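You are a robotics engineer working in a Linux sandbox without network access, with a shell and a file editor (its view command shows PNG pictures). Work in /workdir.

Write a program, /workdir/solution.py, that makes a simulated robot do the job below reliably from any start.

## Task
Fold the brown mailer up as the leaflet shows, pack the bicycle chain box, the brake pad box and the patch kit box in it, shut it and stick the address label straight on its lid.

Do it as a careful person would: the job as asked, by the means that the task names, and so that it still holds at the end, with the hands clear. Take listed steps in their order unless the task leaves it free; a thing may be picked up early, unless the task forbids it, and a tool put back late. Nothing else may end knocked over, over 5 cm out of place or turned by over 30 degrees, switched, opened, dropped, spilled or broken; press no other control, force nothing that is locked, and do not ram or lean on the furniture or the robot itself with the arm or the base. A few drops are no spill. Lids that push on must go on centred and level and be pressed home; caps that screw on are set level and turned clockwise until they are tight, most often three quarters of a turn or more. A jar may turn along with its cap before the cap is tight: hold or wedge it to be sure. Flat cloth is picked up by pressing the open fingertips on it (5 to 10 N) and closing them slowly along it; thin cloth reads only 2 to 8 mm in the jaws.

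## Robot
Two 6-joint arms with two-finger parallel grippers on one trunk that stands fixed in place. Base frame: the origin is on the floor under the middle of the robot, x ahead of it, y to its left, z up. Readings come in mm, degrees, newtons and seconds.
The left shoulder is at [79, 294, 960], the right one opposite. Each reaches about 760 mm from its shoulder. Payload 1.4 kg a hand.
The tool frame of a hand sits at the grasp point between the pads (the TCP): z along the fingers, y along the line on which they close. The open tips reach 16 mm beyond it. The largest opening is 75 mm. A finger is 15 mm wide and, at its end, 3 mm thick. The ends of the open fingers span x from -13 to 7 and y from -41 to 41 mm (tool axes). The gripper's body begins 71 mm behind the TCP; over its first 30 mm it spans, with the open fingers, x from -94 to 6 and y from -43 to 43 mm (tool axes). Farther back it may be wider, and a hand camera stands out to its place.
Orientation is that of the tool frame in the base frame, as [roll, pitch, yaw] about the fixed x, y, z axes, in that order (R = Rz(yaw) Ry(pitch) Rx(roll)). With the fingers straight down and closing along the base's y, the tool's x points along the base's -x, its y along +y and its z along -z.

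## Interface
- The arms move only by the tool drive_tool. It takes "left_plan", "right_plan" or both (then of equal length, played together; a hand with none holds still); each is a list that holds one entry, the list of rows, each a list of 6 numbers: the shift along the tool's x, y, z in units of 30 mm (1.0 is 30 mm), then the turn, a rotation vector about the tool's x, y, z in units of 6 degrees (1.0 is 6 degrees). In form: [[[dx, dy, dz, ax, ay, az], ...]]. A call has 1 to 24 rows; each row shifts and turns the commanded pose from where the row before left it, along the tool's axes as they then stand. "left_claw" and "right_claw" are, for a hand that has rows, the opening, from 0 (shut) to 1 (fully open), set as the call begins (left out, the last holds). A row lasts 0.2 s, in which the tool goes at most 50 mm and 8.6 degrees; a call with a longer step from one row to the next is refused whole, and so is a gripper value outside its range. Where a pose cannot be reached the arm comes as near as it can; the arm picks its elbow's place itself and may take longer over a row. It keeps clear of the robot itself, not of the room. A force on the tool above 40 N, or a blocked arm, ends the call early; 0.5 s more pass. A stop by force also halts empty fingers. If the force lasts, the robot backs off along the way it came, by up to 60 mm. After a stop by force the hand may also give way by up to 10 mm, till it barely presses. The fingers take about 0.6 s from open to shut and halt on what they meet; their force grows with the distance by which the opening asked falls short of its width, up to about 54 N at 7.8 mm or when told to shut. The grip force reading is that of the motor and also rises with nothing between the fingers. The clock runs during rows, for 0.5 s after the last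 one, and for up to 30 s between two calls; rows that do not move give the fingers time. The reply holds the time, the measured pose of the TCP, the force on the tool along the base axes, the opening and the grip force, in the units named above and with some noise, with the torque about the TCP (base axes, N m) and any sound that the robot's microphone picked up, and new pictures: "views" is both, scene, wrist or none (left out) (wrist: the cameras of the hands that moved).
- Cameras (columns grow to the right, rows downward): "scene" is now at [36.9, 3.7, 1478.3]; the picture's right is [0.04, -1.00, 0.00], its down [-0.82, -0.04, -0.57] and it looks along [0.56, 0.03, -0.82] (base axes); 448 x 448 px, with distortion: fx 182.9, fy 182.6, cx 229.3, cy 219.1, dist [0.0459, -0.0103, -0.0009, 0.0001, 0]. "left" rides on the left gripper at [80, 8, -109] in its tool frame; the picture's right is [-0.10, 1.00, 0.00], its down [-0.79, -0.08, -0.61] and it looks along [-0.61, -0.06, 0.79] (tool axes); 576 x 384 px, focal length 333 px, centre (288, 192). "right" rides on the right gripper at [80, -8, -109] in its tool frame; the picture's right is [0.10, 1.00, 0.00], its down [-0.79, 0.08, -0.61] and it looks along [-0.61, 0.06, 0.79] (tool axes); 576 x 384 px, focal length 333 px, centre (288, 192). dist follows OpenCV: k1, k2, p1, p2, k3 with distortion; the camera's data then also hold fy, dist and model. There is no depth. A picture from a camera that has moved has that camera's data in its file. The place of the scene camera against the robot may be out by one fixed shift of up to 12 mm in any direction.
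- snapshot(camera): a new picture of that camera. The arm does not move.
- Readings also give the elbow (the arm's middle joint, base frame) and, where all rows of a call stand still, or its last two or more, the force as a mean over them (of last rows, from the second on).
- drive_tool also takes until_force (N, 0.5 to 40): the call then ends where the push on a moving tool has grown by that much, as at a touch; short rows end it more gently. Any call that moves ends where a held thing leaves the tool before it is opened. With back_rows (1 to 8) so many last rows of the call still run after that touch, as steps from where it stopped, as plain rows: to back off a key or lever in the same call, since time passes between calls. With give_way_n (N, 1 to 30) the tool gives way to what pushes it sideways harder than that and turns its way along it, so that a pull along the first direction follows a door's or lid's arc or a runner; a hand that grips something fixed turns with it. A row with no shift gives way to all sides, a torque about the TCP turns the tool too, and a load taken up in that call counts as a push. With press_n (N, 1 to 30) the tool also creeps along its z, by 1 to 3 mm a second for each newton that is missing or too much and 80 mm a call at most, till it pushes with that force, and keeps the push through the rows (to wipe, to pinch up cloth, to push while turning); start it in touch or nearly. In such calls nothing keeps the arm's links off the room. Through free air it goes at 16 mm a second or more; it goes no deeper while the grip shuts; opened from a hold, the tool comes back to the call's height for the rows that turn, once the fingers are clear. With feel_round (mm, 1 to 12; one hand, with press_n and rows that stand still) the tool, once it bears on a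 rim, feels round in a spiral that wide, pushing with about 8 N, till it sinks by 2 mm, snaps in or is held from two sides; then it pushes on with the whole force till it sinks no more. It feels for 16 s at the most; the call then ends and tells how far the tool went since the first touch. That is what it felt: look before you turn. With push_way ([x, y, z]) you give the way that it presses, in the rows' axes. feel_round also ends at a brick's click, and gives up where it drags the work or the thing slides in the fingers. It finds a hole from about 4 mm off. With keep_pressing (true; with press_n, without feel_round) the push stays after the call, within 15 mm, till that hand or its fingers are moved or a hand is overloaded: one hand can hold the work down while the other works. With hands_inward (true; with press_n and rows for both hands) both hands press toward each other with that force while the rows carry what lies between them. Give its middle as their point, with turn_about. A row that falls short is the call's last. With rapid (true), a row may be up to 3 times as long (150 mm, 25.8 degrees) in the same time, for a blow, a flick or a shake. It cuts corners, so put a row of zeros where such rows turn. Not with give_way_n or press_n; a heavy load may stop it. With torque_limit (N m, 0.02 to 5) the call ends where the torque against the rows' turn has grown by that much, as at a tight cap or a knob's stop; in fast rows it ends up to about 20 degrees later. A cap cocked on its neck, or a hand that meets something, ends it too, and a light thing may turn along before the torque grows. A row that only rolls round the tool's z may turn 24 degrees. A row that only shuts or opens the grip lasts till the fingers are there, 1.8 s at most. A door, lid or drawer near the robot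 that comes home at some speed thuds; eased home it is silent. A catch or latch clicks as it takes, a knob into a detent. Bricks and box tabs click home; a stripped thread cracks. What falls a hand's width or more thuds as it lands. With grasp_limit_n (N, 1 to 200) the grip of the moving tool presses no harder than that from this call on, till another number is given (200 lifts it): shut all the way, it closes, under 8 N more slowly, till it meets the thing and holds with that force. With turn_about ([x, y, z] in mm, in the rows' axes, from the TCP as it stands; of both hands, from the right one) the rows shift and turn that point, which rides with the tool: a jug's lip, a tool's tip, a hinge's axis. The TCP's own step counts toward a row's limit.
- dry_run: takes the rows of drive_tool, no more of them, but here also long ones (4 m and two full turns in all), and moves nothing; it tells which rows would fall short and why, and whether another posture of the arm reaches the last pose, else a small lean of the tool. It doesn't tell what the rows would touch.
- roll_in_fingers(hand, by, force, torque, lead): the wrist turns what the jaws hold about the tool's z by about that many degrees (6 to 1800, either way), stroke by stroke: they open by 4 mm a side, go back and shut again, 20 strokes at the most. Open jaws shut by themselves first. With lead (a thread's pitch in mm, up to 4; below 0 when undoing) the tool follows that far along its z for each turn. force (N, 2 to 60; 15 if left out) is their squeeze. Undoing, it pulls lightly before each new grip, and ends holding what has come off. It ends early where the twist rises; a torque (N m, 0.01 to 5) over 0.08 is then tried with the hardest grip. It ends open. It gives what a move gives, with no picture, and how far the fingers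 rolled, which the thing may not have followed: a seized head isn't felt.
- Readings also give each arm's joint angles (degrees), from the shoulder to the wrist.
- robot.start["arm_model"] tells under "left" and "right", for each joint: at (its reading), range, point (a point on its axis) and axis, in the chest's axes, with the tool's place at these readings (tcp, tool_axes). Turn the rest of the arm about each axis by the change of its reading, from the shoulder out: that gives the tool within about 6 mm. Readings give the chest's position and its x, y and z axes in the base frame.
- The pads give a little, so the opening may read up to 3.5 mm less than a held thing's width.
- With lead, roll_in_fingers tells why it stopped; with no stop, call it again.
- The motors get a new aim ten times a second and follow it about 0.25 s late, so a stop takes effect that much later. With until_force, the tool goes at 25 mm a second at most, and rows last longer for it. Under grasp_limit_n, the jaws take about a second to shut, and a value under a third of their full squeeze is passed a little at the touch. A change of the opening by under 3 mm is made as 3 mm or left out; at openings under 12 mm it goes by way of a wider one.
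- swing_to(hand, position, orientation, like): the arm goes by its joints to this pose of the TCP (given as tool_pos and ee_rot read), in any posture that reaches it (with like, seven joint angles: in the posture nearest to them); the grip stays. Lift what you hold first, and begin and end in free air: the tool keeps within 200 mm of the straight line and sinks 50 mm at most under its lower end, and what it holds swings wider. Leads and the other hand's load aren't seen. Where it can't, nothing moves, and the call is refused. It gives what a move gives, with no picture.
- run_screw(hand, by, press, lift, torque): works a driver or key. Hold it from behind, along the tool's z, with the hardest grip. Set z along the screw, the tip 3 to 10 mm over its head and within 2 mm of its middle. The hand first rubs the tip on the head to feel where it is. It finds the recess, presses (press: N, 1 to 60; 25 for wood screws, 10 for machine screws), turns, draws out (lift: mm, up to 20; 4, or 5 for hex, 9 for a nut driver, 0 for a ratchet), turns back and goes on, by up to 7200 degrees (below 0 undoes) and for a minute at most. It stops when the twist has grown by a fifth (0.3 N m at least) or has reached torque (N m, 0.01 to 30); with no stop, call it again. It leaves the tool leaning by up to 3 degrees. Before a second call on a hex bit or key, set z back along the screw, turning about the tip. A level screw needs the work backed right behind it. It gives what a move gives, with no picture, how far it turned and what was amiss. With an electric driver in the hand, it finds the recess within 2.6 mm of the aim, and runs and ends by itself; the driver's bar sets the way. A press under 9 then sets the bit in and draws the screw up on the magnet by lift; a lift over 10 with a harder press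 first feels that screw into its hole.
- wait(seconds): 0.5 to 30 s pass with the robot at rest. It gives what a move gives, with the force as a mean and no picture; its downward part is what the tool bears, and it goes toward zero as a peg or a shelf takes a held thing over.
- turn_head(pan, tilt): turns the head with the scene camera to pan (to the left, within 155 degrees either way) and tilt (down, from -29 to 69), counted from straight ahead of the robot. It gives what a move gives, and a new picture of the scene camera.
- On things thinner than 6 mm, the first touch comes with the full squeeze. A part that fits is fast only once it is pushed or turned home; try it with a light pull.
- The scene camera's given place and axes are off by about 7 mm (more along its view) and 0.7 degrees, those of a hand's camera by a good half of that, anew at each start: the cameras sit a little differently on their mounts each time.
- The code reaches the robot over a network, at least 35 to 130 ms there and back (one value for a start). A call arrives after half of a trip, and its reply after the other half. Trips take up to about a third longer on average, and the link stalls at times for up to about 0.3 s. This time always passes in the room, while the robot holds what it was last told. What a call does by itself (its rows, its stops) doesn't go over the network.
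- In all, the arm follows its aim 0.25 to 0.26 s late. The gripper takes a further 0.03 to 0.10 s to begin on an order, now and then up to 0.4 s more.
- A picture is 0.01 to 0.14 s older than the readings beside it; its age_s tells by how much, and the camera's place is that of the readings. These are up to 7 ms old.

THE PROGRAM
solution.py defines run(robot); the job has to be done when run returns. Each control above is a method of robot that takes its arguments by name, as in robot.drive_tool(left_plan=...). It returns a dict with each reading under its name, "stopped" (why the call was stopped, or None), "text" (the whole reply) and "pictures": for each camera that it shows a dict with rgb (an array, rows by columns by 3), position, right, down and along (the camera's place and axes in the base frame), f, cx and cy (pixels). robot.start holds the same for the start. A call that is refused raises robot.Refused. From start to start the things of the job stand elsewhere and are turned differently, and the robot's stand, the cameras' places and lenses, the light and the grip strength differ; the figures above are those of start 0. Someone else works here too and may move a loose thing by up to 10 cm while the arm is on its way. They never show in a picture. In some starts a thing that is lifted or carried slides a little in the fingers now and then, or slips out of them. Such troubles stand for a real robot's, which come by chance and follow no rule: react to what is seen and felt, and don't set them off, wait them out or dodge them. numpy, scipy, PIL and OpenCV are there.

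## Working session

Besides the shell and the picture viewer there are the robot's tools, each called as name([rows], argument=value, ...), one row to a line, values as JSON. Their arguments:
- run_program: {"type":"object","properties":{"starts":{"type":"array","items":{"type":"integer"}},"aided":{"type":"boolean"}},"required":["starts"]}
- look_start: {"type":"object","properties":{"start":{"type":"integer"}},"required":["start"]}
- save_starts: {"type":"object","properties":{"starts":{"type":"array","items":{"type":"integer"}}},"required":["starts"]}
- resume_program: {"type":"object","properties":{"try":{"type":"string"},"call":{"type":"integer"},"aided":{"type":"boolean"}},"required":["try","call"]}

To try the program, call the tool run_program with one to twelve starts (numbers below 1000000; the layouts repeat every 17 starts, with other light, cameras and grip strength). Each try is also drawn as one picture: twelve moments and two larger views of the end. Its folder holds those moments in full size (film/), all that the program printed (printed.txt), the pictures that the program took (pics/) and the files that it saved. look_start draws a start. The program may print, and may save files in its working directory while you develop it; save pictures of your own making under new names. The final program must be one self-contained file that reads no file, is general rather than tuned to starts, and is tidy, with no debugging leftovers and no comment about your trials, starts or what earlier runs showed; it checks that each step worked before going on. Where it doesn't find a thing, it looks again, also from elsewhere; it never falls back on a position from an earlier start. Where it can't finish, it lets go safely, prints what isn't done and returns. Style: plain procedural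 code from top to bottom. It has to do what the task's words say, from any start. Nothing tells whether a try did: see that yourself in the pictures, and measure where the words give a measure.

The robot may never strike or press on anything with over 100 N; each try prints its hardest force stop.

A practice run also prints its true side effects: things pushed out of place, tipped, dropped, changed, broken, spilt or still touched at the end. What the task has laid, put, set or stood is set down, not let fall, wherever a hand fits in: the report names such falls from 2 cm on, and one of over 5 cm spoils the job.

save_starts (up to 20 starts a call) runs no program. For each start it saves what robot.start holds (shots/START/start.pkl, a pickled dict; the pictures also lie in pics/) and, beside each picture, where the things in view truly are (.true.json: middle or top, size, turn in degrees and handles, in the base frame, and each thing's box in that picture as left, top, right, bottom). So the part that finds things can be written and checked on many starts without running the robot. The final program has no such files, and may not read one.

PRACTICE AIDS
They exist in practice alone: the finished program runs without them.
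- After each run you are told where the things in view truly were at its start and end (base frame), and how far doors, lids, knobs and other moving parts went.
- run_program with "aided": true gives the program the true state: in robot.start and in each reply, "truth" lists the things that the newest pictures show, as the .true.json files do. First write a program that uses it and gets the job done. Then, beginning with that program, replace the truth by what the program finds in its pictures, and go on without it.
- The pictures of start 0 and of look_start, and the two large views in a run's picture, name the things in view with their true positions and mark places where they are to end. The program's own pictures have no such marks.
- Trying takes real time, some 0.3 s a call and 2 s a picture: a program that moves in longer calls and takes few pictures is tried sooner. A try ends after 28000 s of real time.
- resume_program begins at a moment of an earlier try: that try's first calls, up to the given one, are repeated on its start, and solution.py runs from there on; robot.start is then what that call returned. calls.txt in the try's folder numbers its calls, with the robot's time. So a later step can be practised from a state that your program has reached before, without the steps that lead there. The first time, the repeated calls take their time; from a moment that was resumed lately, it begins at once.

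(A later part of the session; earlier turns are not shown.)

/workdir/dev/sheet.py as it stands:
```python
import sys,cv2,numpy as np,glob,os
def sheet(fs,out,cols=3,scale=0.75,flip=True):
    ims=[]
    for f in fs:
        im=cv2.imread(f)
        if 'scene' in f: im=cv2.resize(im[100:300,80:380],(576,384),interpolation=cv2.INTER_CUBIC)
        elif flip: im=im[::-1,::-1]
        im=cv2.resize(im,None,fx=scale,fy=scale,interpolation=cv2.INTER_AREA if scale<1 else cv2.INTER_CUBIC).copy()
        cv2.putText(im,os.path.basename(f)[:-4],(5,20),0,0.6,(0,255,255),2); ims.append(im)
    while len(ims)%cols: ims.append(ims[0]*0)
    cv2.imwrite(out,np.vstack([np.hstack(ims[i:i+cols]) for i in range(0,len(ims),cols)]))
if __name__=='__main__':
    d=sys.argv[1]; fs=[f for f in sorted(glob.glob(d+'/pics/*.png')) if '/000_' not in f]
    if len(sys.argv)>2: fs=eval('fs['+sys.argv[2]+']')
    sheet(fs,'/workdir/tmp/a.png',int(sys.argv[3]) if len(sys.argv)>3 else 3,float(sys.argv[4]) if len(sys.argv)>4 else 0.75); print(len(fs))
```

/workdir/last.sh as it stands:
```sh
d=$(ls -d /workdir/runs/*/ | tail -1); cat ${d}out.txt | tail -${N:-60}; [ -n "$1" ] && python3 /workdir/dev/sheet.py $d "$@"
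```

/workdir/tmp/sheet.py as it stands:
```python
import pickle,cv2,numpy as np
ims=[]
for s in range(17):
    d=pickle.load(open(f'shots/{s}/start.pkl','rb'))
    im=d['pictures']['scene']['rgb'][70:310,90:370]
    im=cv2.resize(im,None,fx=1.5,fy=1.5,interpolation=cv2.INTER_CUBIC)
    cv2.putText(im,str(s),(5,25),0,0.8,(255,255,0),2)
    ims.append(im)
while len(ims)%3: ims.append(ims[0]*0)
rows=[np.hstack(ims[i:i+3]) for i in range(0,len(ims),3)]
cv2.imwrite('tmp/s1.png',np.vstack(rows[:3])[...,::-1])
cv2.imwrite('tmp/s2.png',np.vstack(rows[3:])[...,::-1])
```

resume_program(try="009_start2", call=28, aided=true)

```text
start 2: the program ran to its end; ended at 99 s after 42 calls; force stops 0; side effects: spares mailer is still touched; picture: runs/016_start2/film.png
truly, at the start (base frame, mm): brown mailer middle [465.0, -18.0, 751.0], turned -94.0 degrees; bicycle chain box middle [426.0, 272.0, 760.0], turned 103.0 degrees; brown mailer inside top [469.0, -19.0, 753.0], turned -94.0 degrees; patch kit box middle [453.0, -437.0, 760.0], turned 0.0 degrees; address label middle [599.0, -314.0, 826.0], turned -80.0 degrees; brown mailer right front ear middle [382.0, -118.0, 751.0], turned to -0.0 degrees (shut 90.0, open 0.0); brown mailer right inner wall middle [452.0, -195.0, 751.0], turned to -0.0 degrees (shut 90.0, open 0.0); brown mailer right wall top middle [454.0, -165.0, 751.0], turned to -0.0 degrees (shut 90.0, open 0.0); brown mailer left front ear middle [398.0, 93.0, 751.0], turned to -0.0 degrees (shut 90.0, open 0.0); brown mailer right outer wall middle [456.0, -134.0, 751.0], turned to -0.0 degrees (shut 90.0, open 0.0); brown mailer front wall middle [389.0, -13.0, 751.0], turned to 0.0 degrees (shut 90.0, open 0.0); brown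 mailer left outer wall middle [474.0, 97.0, 751.0], turned to -0.0 degrees (shut 90.0, open 0.0); brown mailer left wall top middle [476.0, 128.0, 751.0], turned to -0.0 degrees (shut 90.0, open 0.0); brown mailer left inner wall middle [478.0, 158.0, 751.0], turned to -0.0 degrees (shut 90.0, open 0.0); brown mailer right back ear middle [532.0, -130.0, 751.0], turned to 0.0 degrees (shut 90.0, open 0.0); brown mailer left back ear middle [548.0, 82.0, 751.0], turned to 0.0 degrees (shut 90.0, open 0.0)
truly, at the end (base frame, mm): brown mailer middle [465.0, -18.0, 751.0], turned -95.0 degrees; bicycle chain box middle [426.0, 272.0, 760.0], turned 103.0 degrees; brown mailer inside top [469.0, -19.0, 753.0], turned -95.0 degrees; brake pad box middle [596.0, 279.0, 759.0], turned 172.0 degrees; brown mailer left front ear middle [399.0, 94.0, 752.0], turned to 0.0 degrees (shut 90.0, open 0.0); brown mailer right outer wall middle [456.0, -134.0, 752.0], turned to 0.6 degrees (shut 90.0, open 0.0); brown mailer back wall middle [541.0, -24.0, 754.0], turned to 4.8 degrees (shut 90.0, open 0.0); brown mailer right back ear middle [531.0, -130.0, 754.0], turned to 0.1 degrees (shut 90.0, open 0.0); brown mailer left outer wall middle [474.0, 97.0, 752.0], turned to 0.6 degrees (shut 90.0, open 0.0); brown mailer front wall middle [389.0, -12.0, 751.0], turned to 0.0 degrees (shut 90.0, open 0.0); brown mailer right wall top middle [453.0, -165.0, 752.0], turned to -0.0 degrees (shut 90.0, open 0.0); brown mailer right front ear middle [382.0, -118.0, 752.0], turned to 0.0 degrees (shut 90.0, open 0.0); brown mailer left wall top middle [477.0, 128.0, 752.0], turned to -0.0 degrees (shut 90.0, open 0.0); brown mailer right inner wall middle [451.0, -194.0, 752.0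], turned to -0.0 degrees (shut 90.0, open 0.0); brown mailer left inner wall middle [479.0, 158.0, 752.0], turned to -0.0 degrees (shut 90.0, open 0.0); brown mailer lid middle [616.0, -30.0, 760.0], turned to 0.3 degrees (shut 90.0, open 0.0)
truly, parts that move: brown mailer right front ear turns from 90 (shut) to 0 (open) degrees: -0 at the start, -0 to -0 on the way, 0 at the end; brown mailer right inner wall turns from 90 (shut) to 0 (open) degrees: -0 at the start, -0 to -0 on the way, -0 at the end; brown mailer right wall top turns from 90 (shut) to 0 (open) degrees: -0 at the start, -0 to -0 on the way, -0 at the end; brown mailer left front ear turns from 90 (shut) to 0 (open) degrees: -0 at the start, -0 to -0 on the way, 0 at the end; brown mailer right outer wall turns from 90 (shut) to 0 (open) degrees: -0 at the start, -0 to 1.9 on the way, 0.6 at the end; brown mailer front wall turns from 90 (shut) to 0 (open) degrees: 0 at the start, 0 to 6 on the way, 0 at the end; brown mailer left outer wall turns from 90 (shut) to 0 (open) degrees: -0 at the start, -0 to 1.6 on the way, 0.6 at the end; brown mailer left wall top turns from 90 (shut) to 0 (open) degrees: -0 at the start, -0 to -0 on the way, -0 at the end
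```

```bash
cd /workdir && sh last.sh
```

```text
[19.2 73.7 -6.6] [2.9, -1.1, 20.0]
in [  67.3 -103.9    4.6] [-6.8  2.2 -0.2] bw=1 B[465 -18 753] -94 t1
8 [  67.9 -101.8   24.4] [-4.9  0.6 -0.4] bw=8 fw=3 low=1 row=1 B[466 -18 758] -94 t8
24 [ 68.6 -91.2  60.3] [-4.2 -0.2 -0.6] bw=20 fw=6 low=2 row=2 B[469 -18 769] -95 t20
40 [ 60.8 -39.7  97.5] [-1.3  0.7 -0.3] bw=4 low=1 row=1 B[465 -18 755] -95 t4
50 [ 61.6 -23.1 111.9] [-2.1  1.  -0.8] bw=4 low=1 row=1 B[465 -18 755] -95 t4
out [ 67.3 -65.6 121. ] [ 1.5 -1.2  0.2] bw=4 low=1 row=1 B[465 -18 755] -95 t4
free [ 67.4 -65.6 120.9] [ 2.1 -0.8 -0.1] bw=4 low=1 row=1 B[465 -18 754] -95 t3
down [ 68.4 -88.3   9.7] [-2.4  0.9  1.2] bw=4 low=1 row=1 B[465 -18 754] -95 t3
box [452.4 -22.6 -95.7] low=1 row=1 B[465 -18 754] -95 t3
KEEP tipped 54
box [452.4 -22.6 -95.7] bw=5 low=1 row=1 B[465 -18 751] -95 t0
in [ 49.6 -37.   18.9] [ 0.1  0.6 -0.5] bw=5 low=1 row=1 B[465 -18 751] -95 t0
15 [ 49.8 -29.7  38.5] [ 0.2 -0.9 -1.1] bw=5 low=1 row=1 B[465 -18 751] -95 t0
30 [ 51.4 -28.6  46.9] [-0.1  0.1 -0.5] bw=5 low=1 row=1 B[465 -18 751] -95 t0
45 [ 53.3 -29.5  45.9] [-1.   0.2 -0.2] bw=5 low=1 row=1 B[465 -18 751] -95 t0
out [ 68.2 -99.6  41.4] [ 4.  -2.4 -1. ] bw=5 low=1 row=1 B[465 -18 751] -95 t0
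KEEP front 70
```

```bash
cd /workdir && ls dev tmp runs && wc -l dev/*.py && cat build.sh last.sh
```

```text
dev:
base.py
core.py
e1.py
e10.py
e11.py
e2.py
e3.py
e4.py
e5.py
e6.py
e7.py
e8.py
e9.py
kin.py
log.py
mailer.py
plan.py
sheet.py
vis.py

runs:
002_start1
003_start16
004_start16
005_start1
005_start15
005_start16
006_start1
007_start1
008_start1
009_start2
010_start2
011_start2
012_start2
013_start2
014_start2
015_start2
016_start2

tmp:
a.png
b.png
blank.png
cal.pkl
cal2.pkl
lay.py
mkcal.py
out.txt
replay.py
s1.png
s2.png
sheet.py
t.py
t2.py
t3.py
t4.py
t5.py
t6.py
t7.py
t8.py
t9.py
   48 dev/base.py
  175 dev/core.py
   29 dev/e1.py
   19 dev/e10.py
   32 dev/e11.py
   22 dev/e2.py
   19 dev/e3.py
   35 dev/e4.py
   27 dev/e5.py
   15 dev/e6.py
   30 dev/e7.py
   38 dev/e8.py
   28 dev/e9.py
   18 dev/kin.py
   17 dev/log.py
   23 dev/mailer.py
   72 dev/plan.py
   15 dev/sheet.py
   79 dev/vis.py
  741 total
cd /workdir; cat dev/base.py dev/vis.py dev/core.py "$@" dev/log.py > solution.py; python3 -m py_compile solution.py
d=$(ls -d /workdir/runs/*/ | tail -1); cat ${d}out.txt | tail -${N:-60}; [ -n "$1" ] && python3 /workdir/dev/sheet.py $d "$@"
```

```bash
cd /workdir && cat dev/base.py dev/core.py
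```

```text
import numpy as np, pickle, cv2, math
from scipy.spatial.transform import Rotation as Rot
from scipy.optimize import least_squares
np.set_printoptions(precision=1, suppress=True, linewidth=160)
def cs(a): a = math.radians(a); return math.cos(a), math.sin(a)
def rx(a): c, s = cs(a); return np.array([[1, 0, 0], [0, c, -s], [0, s, c]])
def ry(a): c, s = cs(a); return np.array([[c, 0, s], [0, 1, 0], [-s, 0, c]])
def rz(a): c, s = cs(a); return np.array([[c, -s, 0], [s, c, 0], [0, 0, 1]])
def eul(R): return Rot.from_matrix(R).as_euler('xyz', degrees=True).tolist()
def mat(e): return Rot.from_euler('xyz', e, degrees=True).as_matrix()
DOWN = np.diag([-1., 1, -1])
KP = {'left': np.array([[60,300,919],[80,300,960],[80,300,1224],[20,300,1469],[20,300,1543],[20,300,1543.]]),
      'right': np.array([[60,-300,919],[80,-300,960],[80,-300,1224],[20,-300,1469],[20,-300,1543],[20,-300,1543.]])}
KA = {'left': np.array([[0,0,-1],[0,1,0],[0,1,0],[0,1,0],[-1,0,0],[0,1,0.]]),
      'right': np.array([[0,0,1],[0,1,0],[0,1,0],[0,1,0],[1,0,0],[0,1,0.]])}
KT = {'left': (np.array([64,133.7,1543.]), np.array([[1,0,0],[0,0,-1],[0,1,0.]])),
      'right': (np.array([64,-133.7,1543.]), np.array([[1,0,0],[0,0,1],[0,-1,0.]]))}
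QLO = np.array([-148,-88,2,-88,2,-118.]); QHI = np.array([173,118,175,88,178,118.])
def rod(a, t):
    K = np.array([[0,-a[2],a[1]],[a[2],0,-a[0]],[-a[1],a[0],0]])
    return np.eye(3)+np.sin(t)*K+(1-np.cos(t))*K@K
def fk(h, q, full=False):
    R = np.eye(3); t = np.zeros(3); P=[]; A=[]
    for i in range(6):
        p = R@KP[h][i]+t; a = R@KA[h][i]; P.append(p); A.append(a)
        M = rod(a, np.radians(q[i])); R = M@R; t = M@(t-p)+p
    if full: return R@KT[h][0]+t, R@KT[h][1], np.array(P), np.array(A)
    return R@KT[h][0]+t, R@KT[h][1]
def ik(h, p, R):
    """Closed form, elbow up.  Returns joint angles (deg) or None."""
    s = 1 if h == 'left' else -1
    w = np.asarray(p, float) - 166.3*R[:, 2] - 44*R[:, 0]
    d = w - np.array([60, 300*s, 960]); az = np.arctan2(d[1], d[0]); r = np.hypot(d[0], d[1]) - 20
    Z = rod([0, 0, 1.], -az); z = Z@R[:, 2]
    q6 = np.arccos(np.clip(-s*z[1], -1, 1)); ph = np.arctan2(z[0], z[2]) % (2*np.pi)
    if ph > 1.6*np.pi: ph -= 2*np.pi
    r -= 74*np.sin(ph); hz = d[2] - 74*np.cos(ph)
    l1 = 264; l2 = np.hypot(60, 245); D = np.hypot(r, hz); c = (D*D-l1*l1-l2*l2)/(2*l1*l2)
    if abs(c) > 1: return None
    e = np.arccos(c); q2 = np.arctan2(r, hz) - np.arctan2(l2*np.sin(e), l1+l2*np.cos(e)); q4 = e + np.arctan2(60, 245)
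    q = np.degrees([-s*az, q2, q4, ph-q2-q4, q6, 0])
    R0 = rz(math.degrees(az))@ry(math.degrees(ph))@rx(-s*q[4])@KT[h][1]; M = R0.T@R
    q[5] = np.degrees(np.arctan2(M[1, 0], M[0, 0]))*(-s)
    return q
def margin(h, p, R):
    q = ik(h, p, R)
    return -99 if q is None else float(np.min(np.minimum(q-QLO, QHI-q)))
def q6(r, h): return np.delete(np.array(r[h+'_joint angles'], float), 2)
TABLE = 750.; CARD = 3.
HANDS = ('left', 'right')
SIDE = {'left': 1, 'right': -1}
S = {}
def unit(v): v = np.asarray(v, float); return v/np.linalg.norm(v)
def rv(R): return Rot.from_matrix(R).as_rotvec()
def ex(w): return Rot.from_rotvec(w).as_matrix()
def P(*a): print(*a, file=S['out'], flush=True)
def begin(robot):
    S.update(robot=robot, read=robot.start, cal={h: np.zeros(15) for h in HANDS}, views=[], tips={h: [] for h in HANDS}, out=open('out.txt', 'w'))
    S['cmd'] = {h: read_pose(h) for h in HANDS}
def read_pose(h): return np.array(S['read'][h+'_tool_pos'], float), mat(S['read'][h+'_ee_rot'])
def shifted(h, p, R, off):
    q = ik(h, p, R)
    if q is None: q = q6(S['read'], h); p0, R0 = fk(h, q); p1, R1 = fk(h, q+off); return p+p1-p0, R1@R0.T@R
    return fk(h, q+off)
def pose(h):
    q = q6(S['read'], h); p0, R0 = fk(h, q); p1, R1 = fk(h, q+S['cal'][h][:6]); p, R = read_pose(h)
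    return p+p1-p0+S['cal'][h][12:], R1@R0.T@R
def to_cmd(h, p, R): return shifted(h, p-S['cal'][h][12:], R, -S['cal'][h][:6])
def aim(h): p, R = shifted(h, *S['cmd'][h], S['cal'][h][:6]); return p+S['cal'][h][12:], R
def camera(h, p, R, cal):
    return R@MOUNT[h][1]@ex(np.radians(cal[9:12])), p+R@(MOUNT[h][0]+cal[6:9])
def note(r):
    if 'time' in r: S['read'] = r
    return r
def swing(h, p, R):
    pc, Rc = to_cmd(h, np.array(p, float), R)
    r = note(S['robot'].swing_to(hand=h, position=pc.tolist(), orientation=eul(Rc)))
    S['cmd'][h] = read_pose(h) if r['stopped'] else (pc, Rc)
    if r['stopped']: P('STOP', r['stopped'])
    return r
def between(a, b, t): return a[0]+(b[0]-a[0])*t, a[1]@ex(rv(a[1].T@b[1])*t)
def drive(cmds, claw=None, **kw):
    """cmds: hand -> list of commanded poses, one a row"""
    n = max(len(c) for c in cmds.values()); last = {k: kw.pop(k) for k in ('views',) if k in kw}
    for i in range(0, n, 24):
        args = dict(kw)
        for h, c in cmds.items():
            c = (c+[c[-1]]*n)[i:min(n, i+24)]; rows = []; p, R = S['cmd'][h]
            for p1, R1 in c:
                rows.append(np.r_[R.T@(p1-p)/30, np.degrees(rv(R.T@R1))/6].tolist()); p, R = p1, R1
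            args[h+'_plan'] = [rows]; S['cmd'][h] = (p, R)
            if claw and h in claw and i == 0: args[h+'_claw'] = float(np.clip(claw[h]/75, 0, 1))
        if i+24 >= n: args.update(last)
        r = note(S['robot'].drive_tool(**args))
        if r['stopped'] or 'short' in r['text']:
            P('STOP', r['stopped'], [l for l in r['text'].split('\n') if 'short' in l])
            for h in cmds: S['cmd'][h] = read_pose(h)
            break
    return r
def go(paths, step=25., turn=7., claw=None, rest=0, **kw):
    """paths: hand -> list of true poses; hands pass their waypoints together"""
    n = max(len(w) for w in paths.values()); out = {h: [] for h in paths}; cur = {h: aim(h) for h in paths}
    for i in range(n):
        nxt = {h: (np.array(w[min(i, len(w)-1)][0], float), w[min(i, len(w)-1)][1]) for h, w in paths.items()}
        k = int(np.ceil(max(max(np.linalg.norm(nxt[h][0]-cur[h][0])/step, np.degrees(np.linalg.norm(rv(cur[h][1].T@nxt[h][1])))/turn, 1e-6) for h in paths)))
        for h in paths: out[h] += [to_cmd(h, *between(cur[h], nxt[h], (j+1)/k)) for j in range(k)]
        cur = nxt
    for h in paths: out[h] += [out[h][-1]]*rest
    return drive(out, claw, **kw)
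def grip(claw, rows=2, **kw): return drive({h: [S['cmd'][h]]*rows for h in claw}, claw, **kw)
def settle(goals, tol=0.8, tries=3):
    for _ in range(tries):
        todo = {}
        for h, (p, R) in goals.items():
            pm, Rm = pose(h); pa, Ra = aim(h)
            if np.linalg.norm(p-pm) > tol: todo[h] = [(pa+(p-pm), R@Rm.T@Ra)]
        if not todo: break
        go(todo)
def photo(h): 
    r = S['robot'].snapshot(camera=h); S['truth'] = r.get('truth'); return r['pictures'][h]
def box_frame(b=None):
    b = S['box'] if b is None else b
    return rz(b[2]), np.array([b[0], b[1], TABLE+CARD])
def W(x, y, z=0.):
    Rm, tm = box_frame(); return Rm@np.array([x, y, z-CARD], float)+tm
def survey(h, pic=None):
    pic = photo(h) if pic is None else pic; t = find_tips(pic, h, S['read'][h+'_width'])
    if t is not None: S['tips'][h].append((S['read'][h+'_width'], t, pic))
    R, c = camera(h, *pose(h), S['cal'][h]); Rm, tm = box_frame(); f = fit_flat(pic, R, c, Rm, tm)
    if f is None or len(f[2]) < 60: P('no fit'); return False
    q = q6(S['read'], h); p0, R0 = fk(h, q); p, Rr = read_pose(h)
    T = np.eye(6); T[3:, 3:] = Rm.T
    cov = T@f[7]@T.T+np.diag([np.radians(.15)**2]*3+[.6**2]*3)
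    S['views'].append(dict(h=h, q=q, dp=p-p0, dR=R0.T@Rr, R=Rm.T@f[0], c=Rm.T@(f[1]-tm), white=np.linalg.inv(np.linalg.cholesky(cov)), lay=S['lay']))
    P('view', h, len(f[2]), np.round(np.median(abs(f[2])), 2), t is not None)
    return True
def calibrate():
    lays = sorted({v['lay'] for v in S['views']}); S['lays'][S['lay']] = S['box']
    sig = np.array([.5, .5, .5, 2.5, 2.5, 2.5, 3, 3, 3, .35, .35, .35, 5, 5, 4])
    def res(x):
        cal = {'left': x[:15], 'right': x[15:30]}; out = [x[:30]/np.tile(sig, 2)]
        for v in S['views']:
            h = v['h']; i = 30+3*lays.index(v['lay']); Rm, tm = box_frame(x[i:i+3])
            p, R = fk(h, v['q']+cal[h][:6]); Rc, c = camera(h, p+v['dp']+cal[h][12:], R@v['dR'], cal[h])
            out.append(v['white']@np.r_[rv(v['R'].T@Rm.T@Rc), Rm.T@(c-tm)-v['c']])
        for h in HANDS:
            Rc, c = camera(h, np.zeros(3), np.eye(3), cal[h])
            for w, t, pic in S['tips'][h]: out.append((project(pic, Rc, c, tip_points(w))-t).ravel()/.6)
        return np.concatenate(out)
    s = least_squares(res, np.concatenate([S['cal']['left'], S['cal']['right']]+[S['lays'][k] for k in lays]), loss='soft_l1', f_scale=2)
    S['cal'] = {'left': s.x[:15], 'right': s.x[15:30]}
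    for i, k in enumerate(lays): S['lays'][k] = s.x[30+3*i:33+3*i]
    S['box'] = S['lays'][S['lay']]
    P('cal', s.x[:15], s.x[15:30], S['box'], 'rms', np.round(np.sqrt(np.mean(s.fun**2)), 2))
def hand_R(z, y):
    z = unit(z); y = unit(np.array(y, float)-z*(np.array(y, float)@z)); return np.array([np.cross(y, z), y, z]).T
def view_pose(h, target, yaw, pitch, roll, dist):
    s = SIDE[h]; R = rz(-s*yaw)@ry(-pitch)@rx(s*roll)@DOWN
    return np.array(target)-R@unit([-0.42, 0, 0.9])*dist-R@MOUNT[h][0], R
PARK = {'left': (np.array([230., 300, 960]), rz(-30)@DOWN), 'right': (np.array([230., -300, 960]), rz(30)@DOWN)}
def survey_all():
    for h in HANDS:
        for k, (yaw, pitch, roll, dist) in enumerate([(0, 5, 0, 350), (75, 5, 0, 330), (10, 15, -30, 330), (45, 25, 15, 320)]):
            for extra in (0, 5, 10, 15, 20, 25):
                p, R = view_pose(h, W(0, 15), yaw, pitch+extra, roll, dist)
                if margin(h, p, R) > 5: break
            p[2] = max(p[2], 860)
            swing(h, p, R); grip({h: 75 if k in (0, 3) else 0}, 3); survey(h)
        calibrate(); swing(h, *PARK[h])
def truth(names=None, cam='scene'):
    r = S['robot'].snapshot(camera=cam); T = r.get('truth') or []
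    return ' '.join('%s=%s' % (''.join(w[0] for w in t['name'].split()[2:]), round(t['now'])) if 'now' in t else 'BOX%s %s t%s' % (t['centre'], t['yaw'], t['tilt']) for t in T if t['name'].startswith('brown mailer') and 'centre' in t)
def restore(robot, path):
    begin(robot); S.update(pickle.load(open(path, 'rb'))); S['read'] = robot.start
def keep(name):
    pickle.dump({k: v for k, v in S.items() if k not in ('robot', 'out')}, open(name+'.pkl', 'wb')); P('KEEP', name, S.get('base', 0)+len(S['robot'].log)-1)
def M(p): Rm, tm = box_frame(); return Rm.T@(np.array(p)-tm)+[0, 0, CARD]
def BR(): return rz(S['box'][2])
def TIP(w=0, s=0): return np.array([0., s*(w/2+1.7), 16.])
def place(pt, R, tip=TIP()): return W(*pt)-R@tip, R
def where(h, tip=TIP()): p, R = pose(h); return M(p+R@tip)
def HR(h, yaw=0, pitch=0, roll=0):
    """yaw 0: body toward the lid, jaws across; yaw>0 body turns to the far side; pitch>0 fingers lean to the body's side; roll>0 fingers lean to the far side"""
    s = SIDE[h]; return BR()@rz(90-s*yaw)@ry(-pitch)@rx(-s*roll)@DOWN
def put(h, pt, R, tip=TIP()): return place((-SIDE[h]*pt[0], pt[1], pt[2]), R, tip)
def got(h, tip=TIP()): return where(h, tip)*[-SIDE[h], 1, 1]
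def other(h): return 'right' if h == 'left' else 'left'
def capsules(h, p, R):
    q = ik(h, p, R)
    if q is None: return None
    _, _, J, _ = fk(h, q, True); T = lambda *v: p+R@np.array(v, float)
    return [(J[1], J[2], 45), (J[2], J[3], 42), (J[3], J[4], 42), (J[4], T(-44, 0, -110), 36), (T(-78, 26, -86), T(-8, 26, -86), 20), (T(-78, -26, -86), T(-8, -26, -86), 20),
            (T(0, 0, 5), T(-25, 0, -60), 10), (T(-20, 0, -112), T(80, 0, -112), 16)]
def beads(caps):
    t = np.linspace(0, 1, 9)[:, None]
    return np.vstack([a+(b-a)*t for a, b, r in caps]), np.repeat([r for a, b, r in caps], 9)
def gap(A, B):
    a, ra = beads(capsules('left', *A)); b, rb = beads(capsules('right', *B))
    return (np.linalg.norm(a[:, None]-b, axis=2)-ra[:, None]-rb).min()
STIFF = np.array([80, 80, 80, 18, 12, 12.]); STICK = np.array([.2, .3, .2, .3, .3, .3])
def pushing(h, pR, F, tip=TIP()):
    """the aim that makes the tip, resting at this pose, push with F"""
    p, R = pR; q = ik(h, p, R); _, _, J, A = fk(h, q, True)
    dq = np.degrees(np.einsum('ij,ij->i', A, np.cross((p+R@tip-J)/1000, F))/STIFF)
    return fk(h, q+dq+STICK*np.tanh(dq/.2))
def angles(T, only=None):
    d = {''.join(w[0] for w in t['name'].split()[2:]): round(t['now']) for t in T or [] if t['name'].startswith('brown mailer') and 'now' in t}
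    b = [t for t in T or [] if t['name'] == 'brown mailer']
    return ' '.join('%s=%d' % (k, v) for k, v in sorted(d.items()) if (v if only is None else k in only))+(' B%s %d t%d' % (np.array(b[0]['centre']).astype(int), b[0]['yaw'], b[0]['tilt']) if b else '')
def seen(h, tip):
    pic = photo(h); p, R = pose(h); Rc, c = camera(h, p, R, S['cal'][h]); f = fit_flat(pic, Rc, c, *box_frame())
    if f is None: return None
    Rt = f[0]@(R.T@Rc).T; return M(f[1]-Rt@(R.T@(c-p))+Rt@tip)*[-SIDE[h], 1, 1]
def hold(h, pt, o, force=20., up=50):
    R = HR(h, *o); hp = put(h, pt, R)
    go({h: [put(h, (pt[0], pt[1], pt[2]+up), R)]}, claw={h: 0})
    go({h: [put(h, (pt[0], pt[1], pt[2]+8), R), hp, pushing(h, hp, [0, 0, -force])]}, step=8, rest=1); S['held', h] = (pt, R)
def unhold(h, up=50):
    pt, R = S['held', h]; go({h: [put(h, pt, R), put(h, (pt[0], pt[1], pt[2]+up), R)]}, step=12)
def retruth(cam):
    photo(cam); b = [t for t in S['truth'] if t['name'] == 'brown mailer']
    if b: S['box'] = np.array([b[0]['centre'][0], b[0]['centre'][1], b[0]['yaw']])+S['gauge']
    P('box', S['box'], angles(S['truth']))
```

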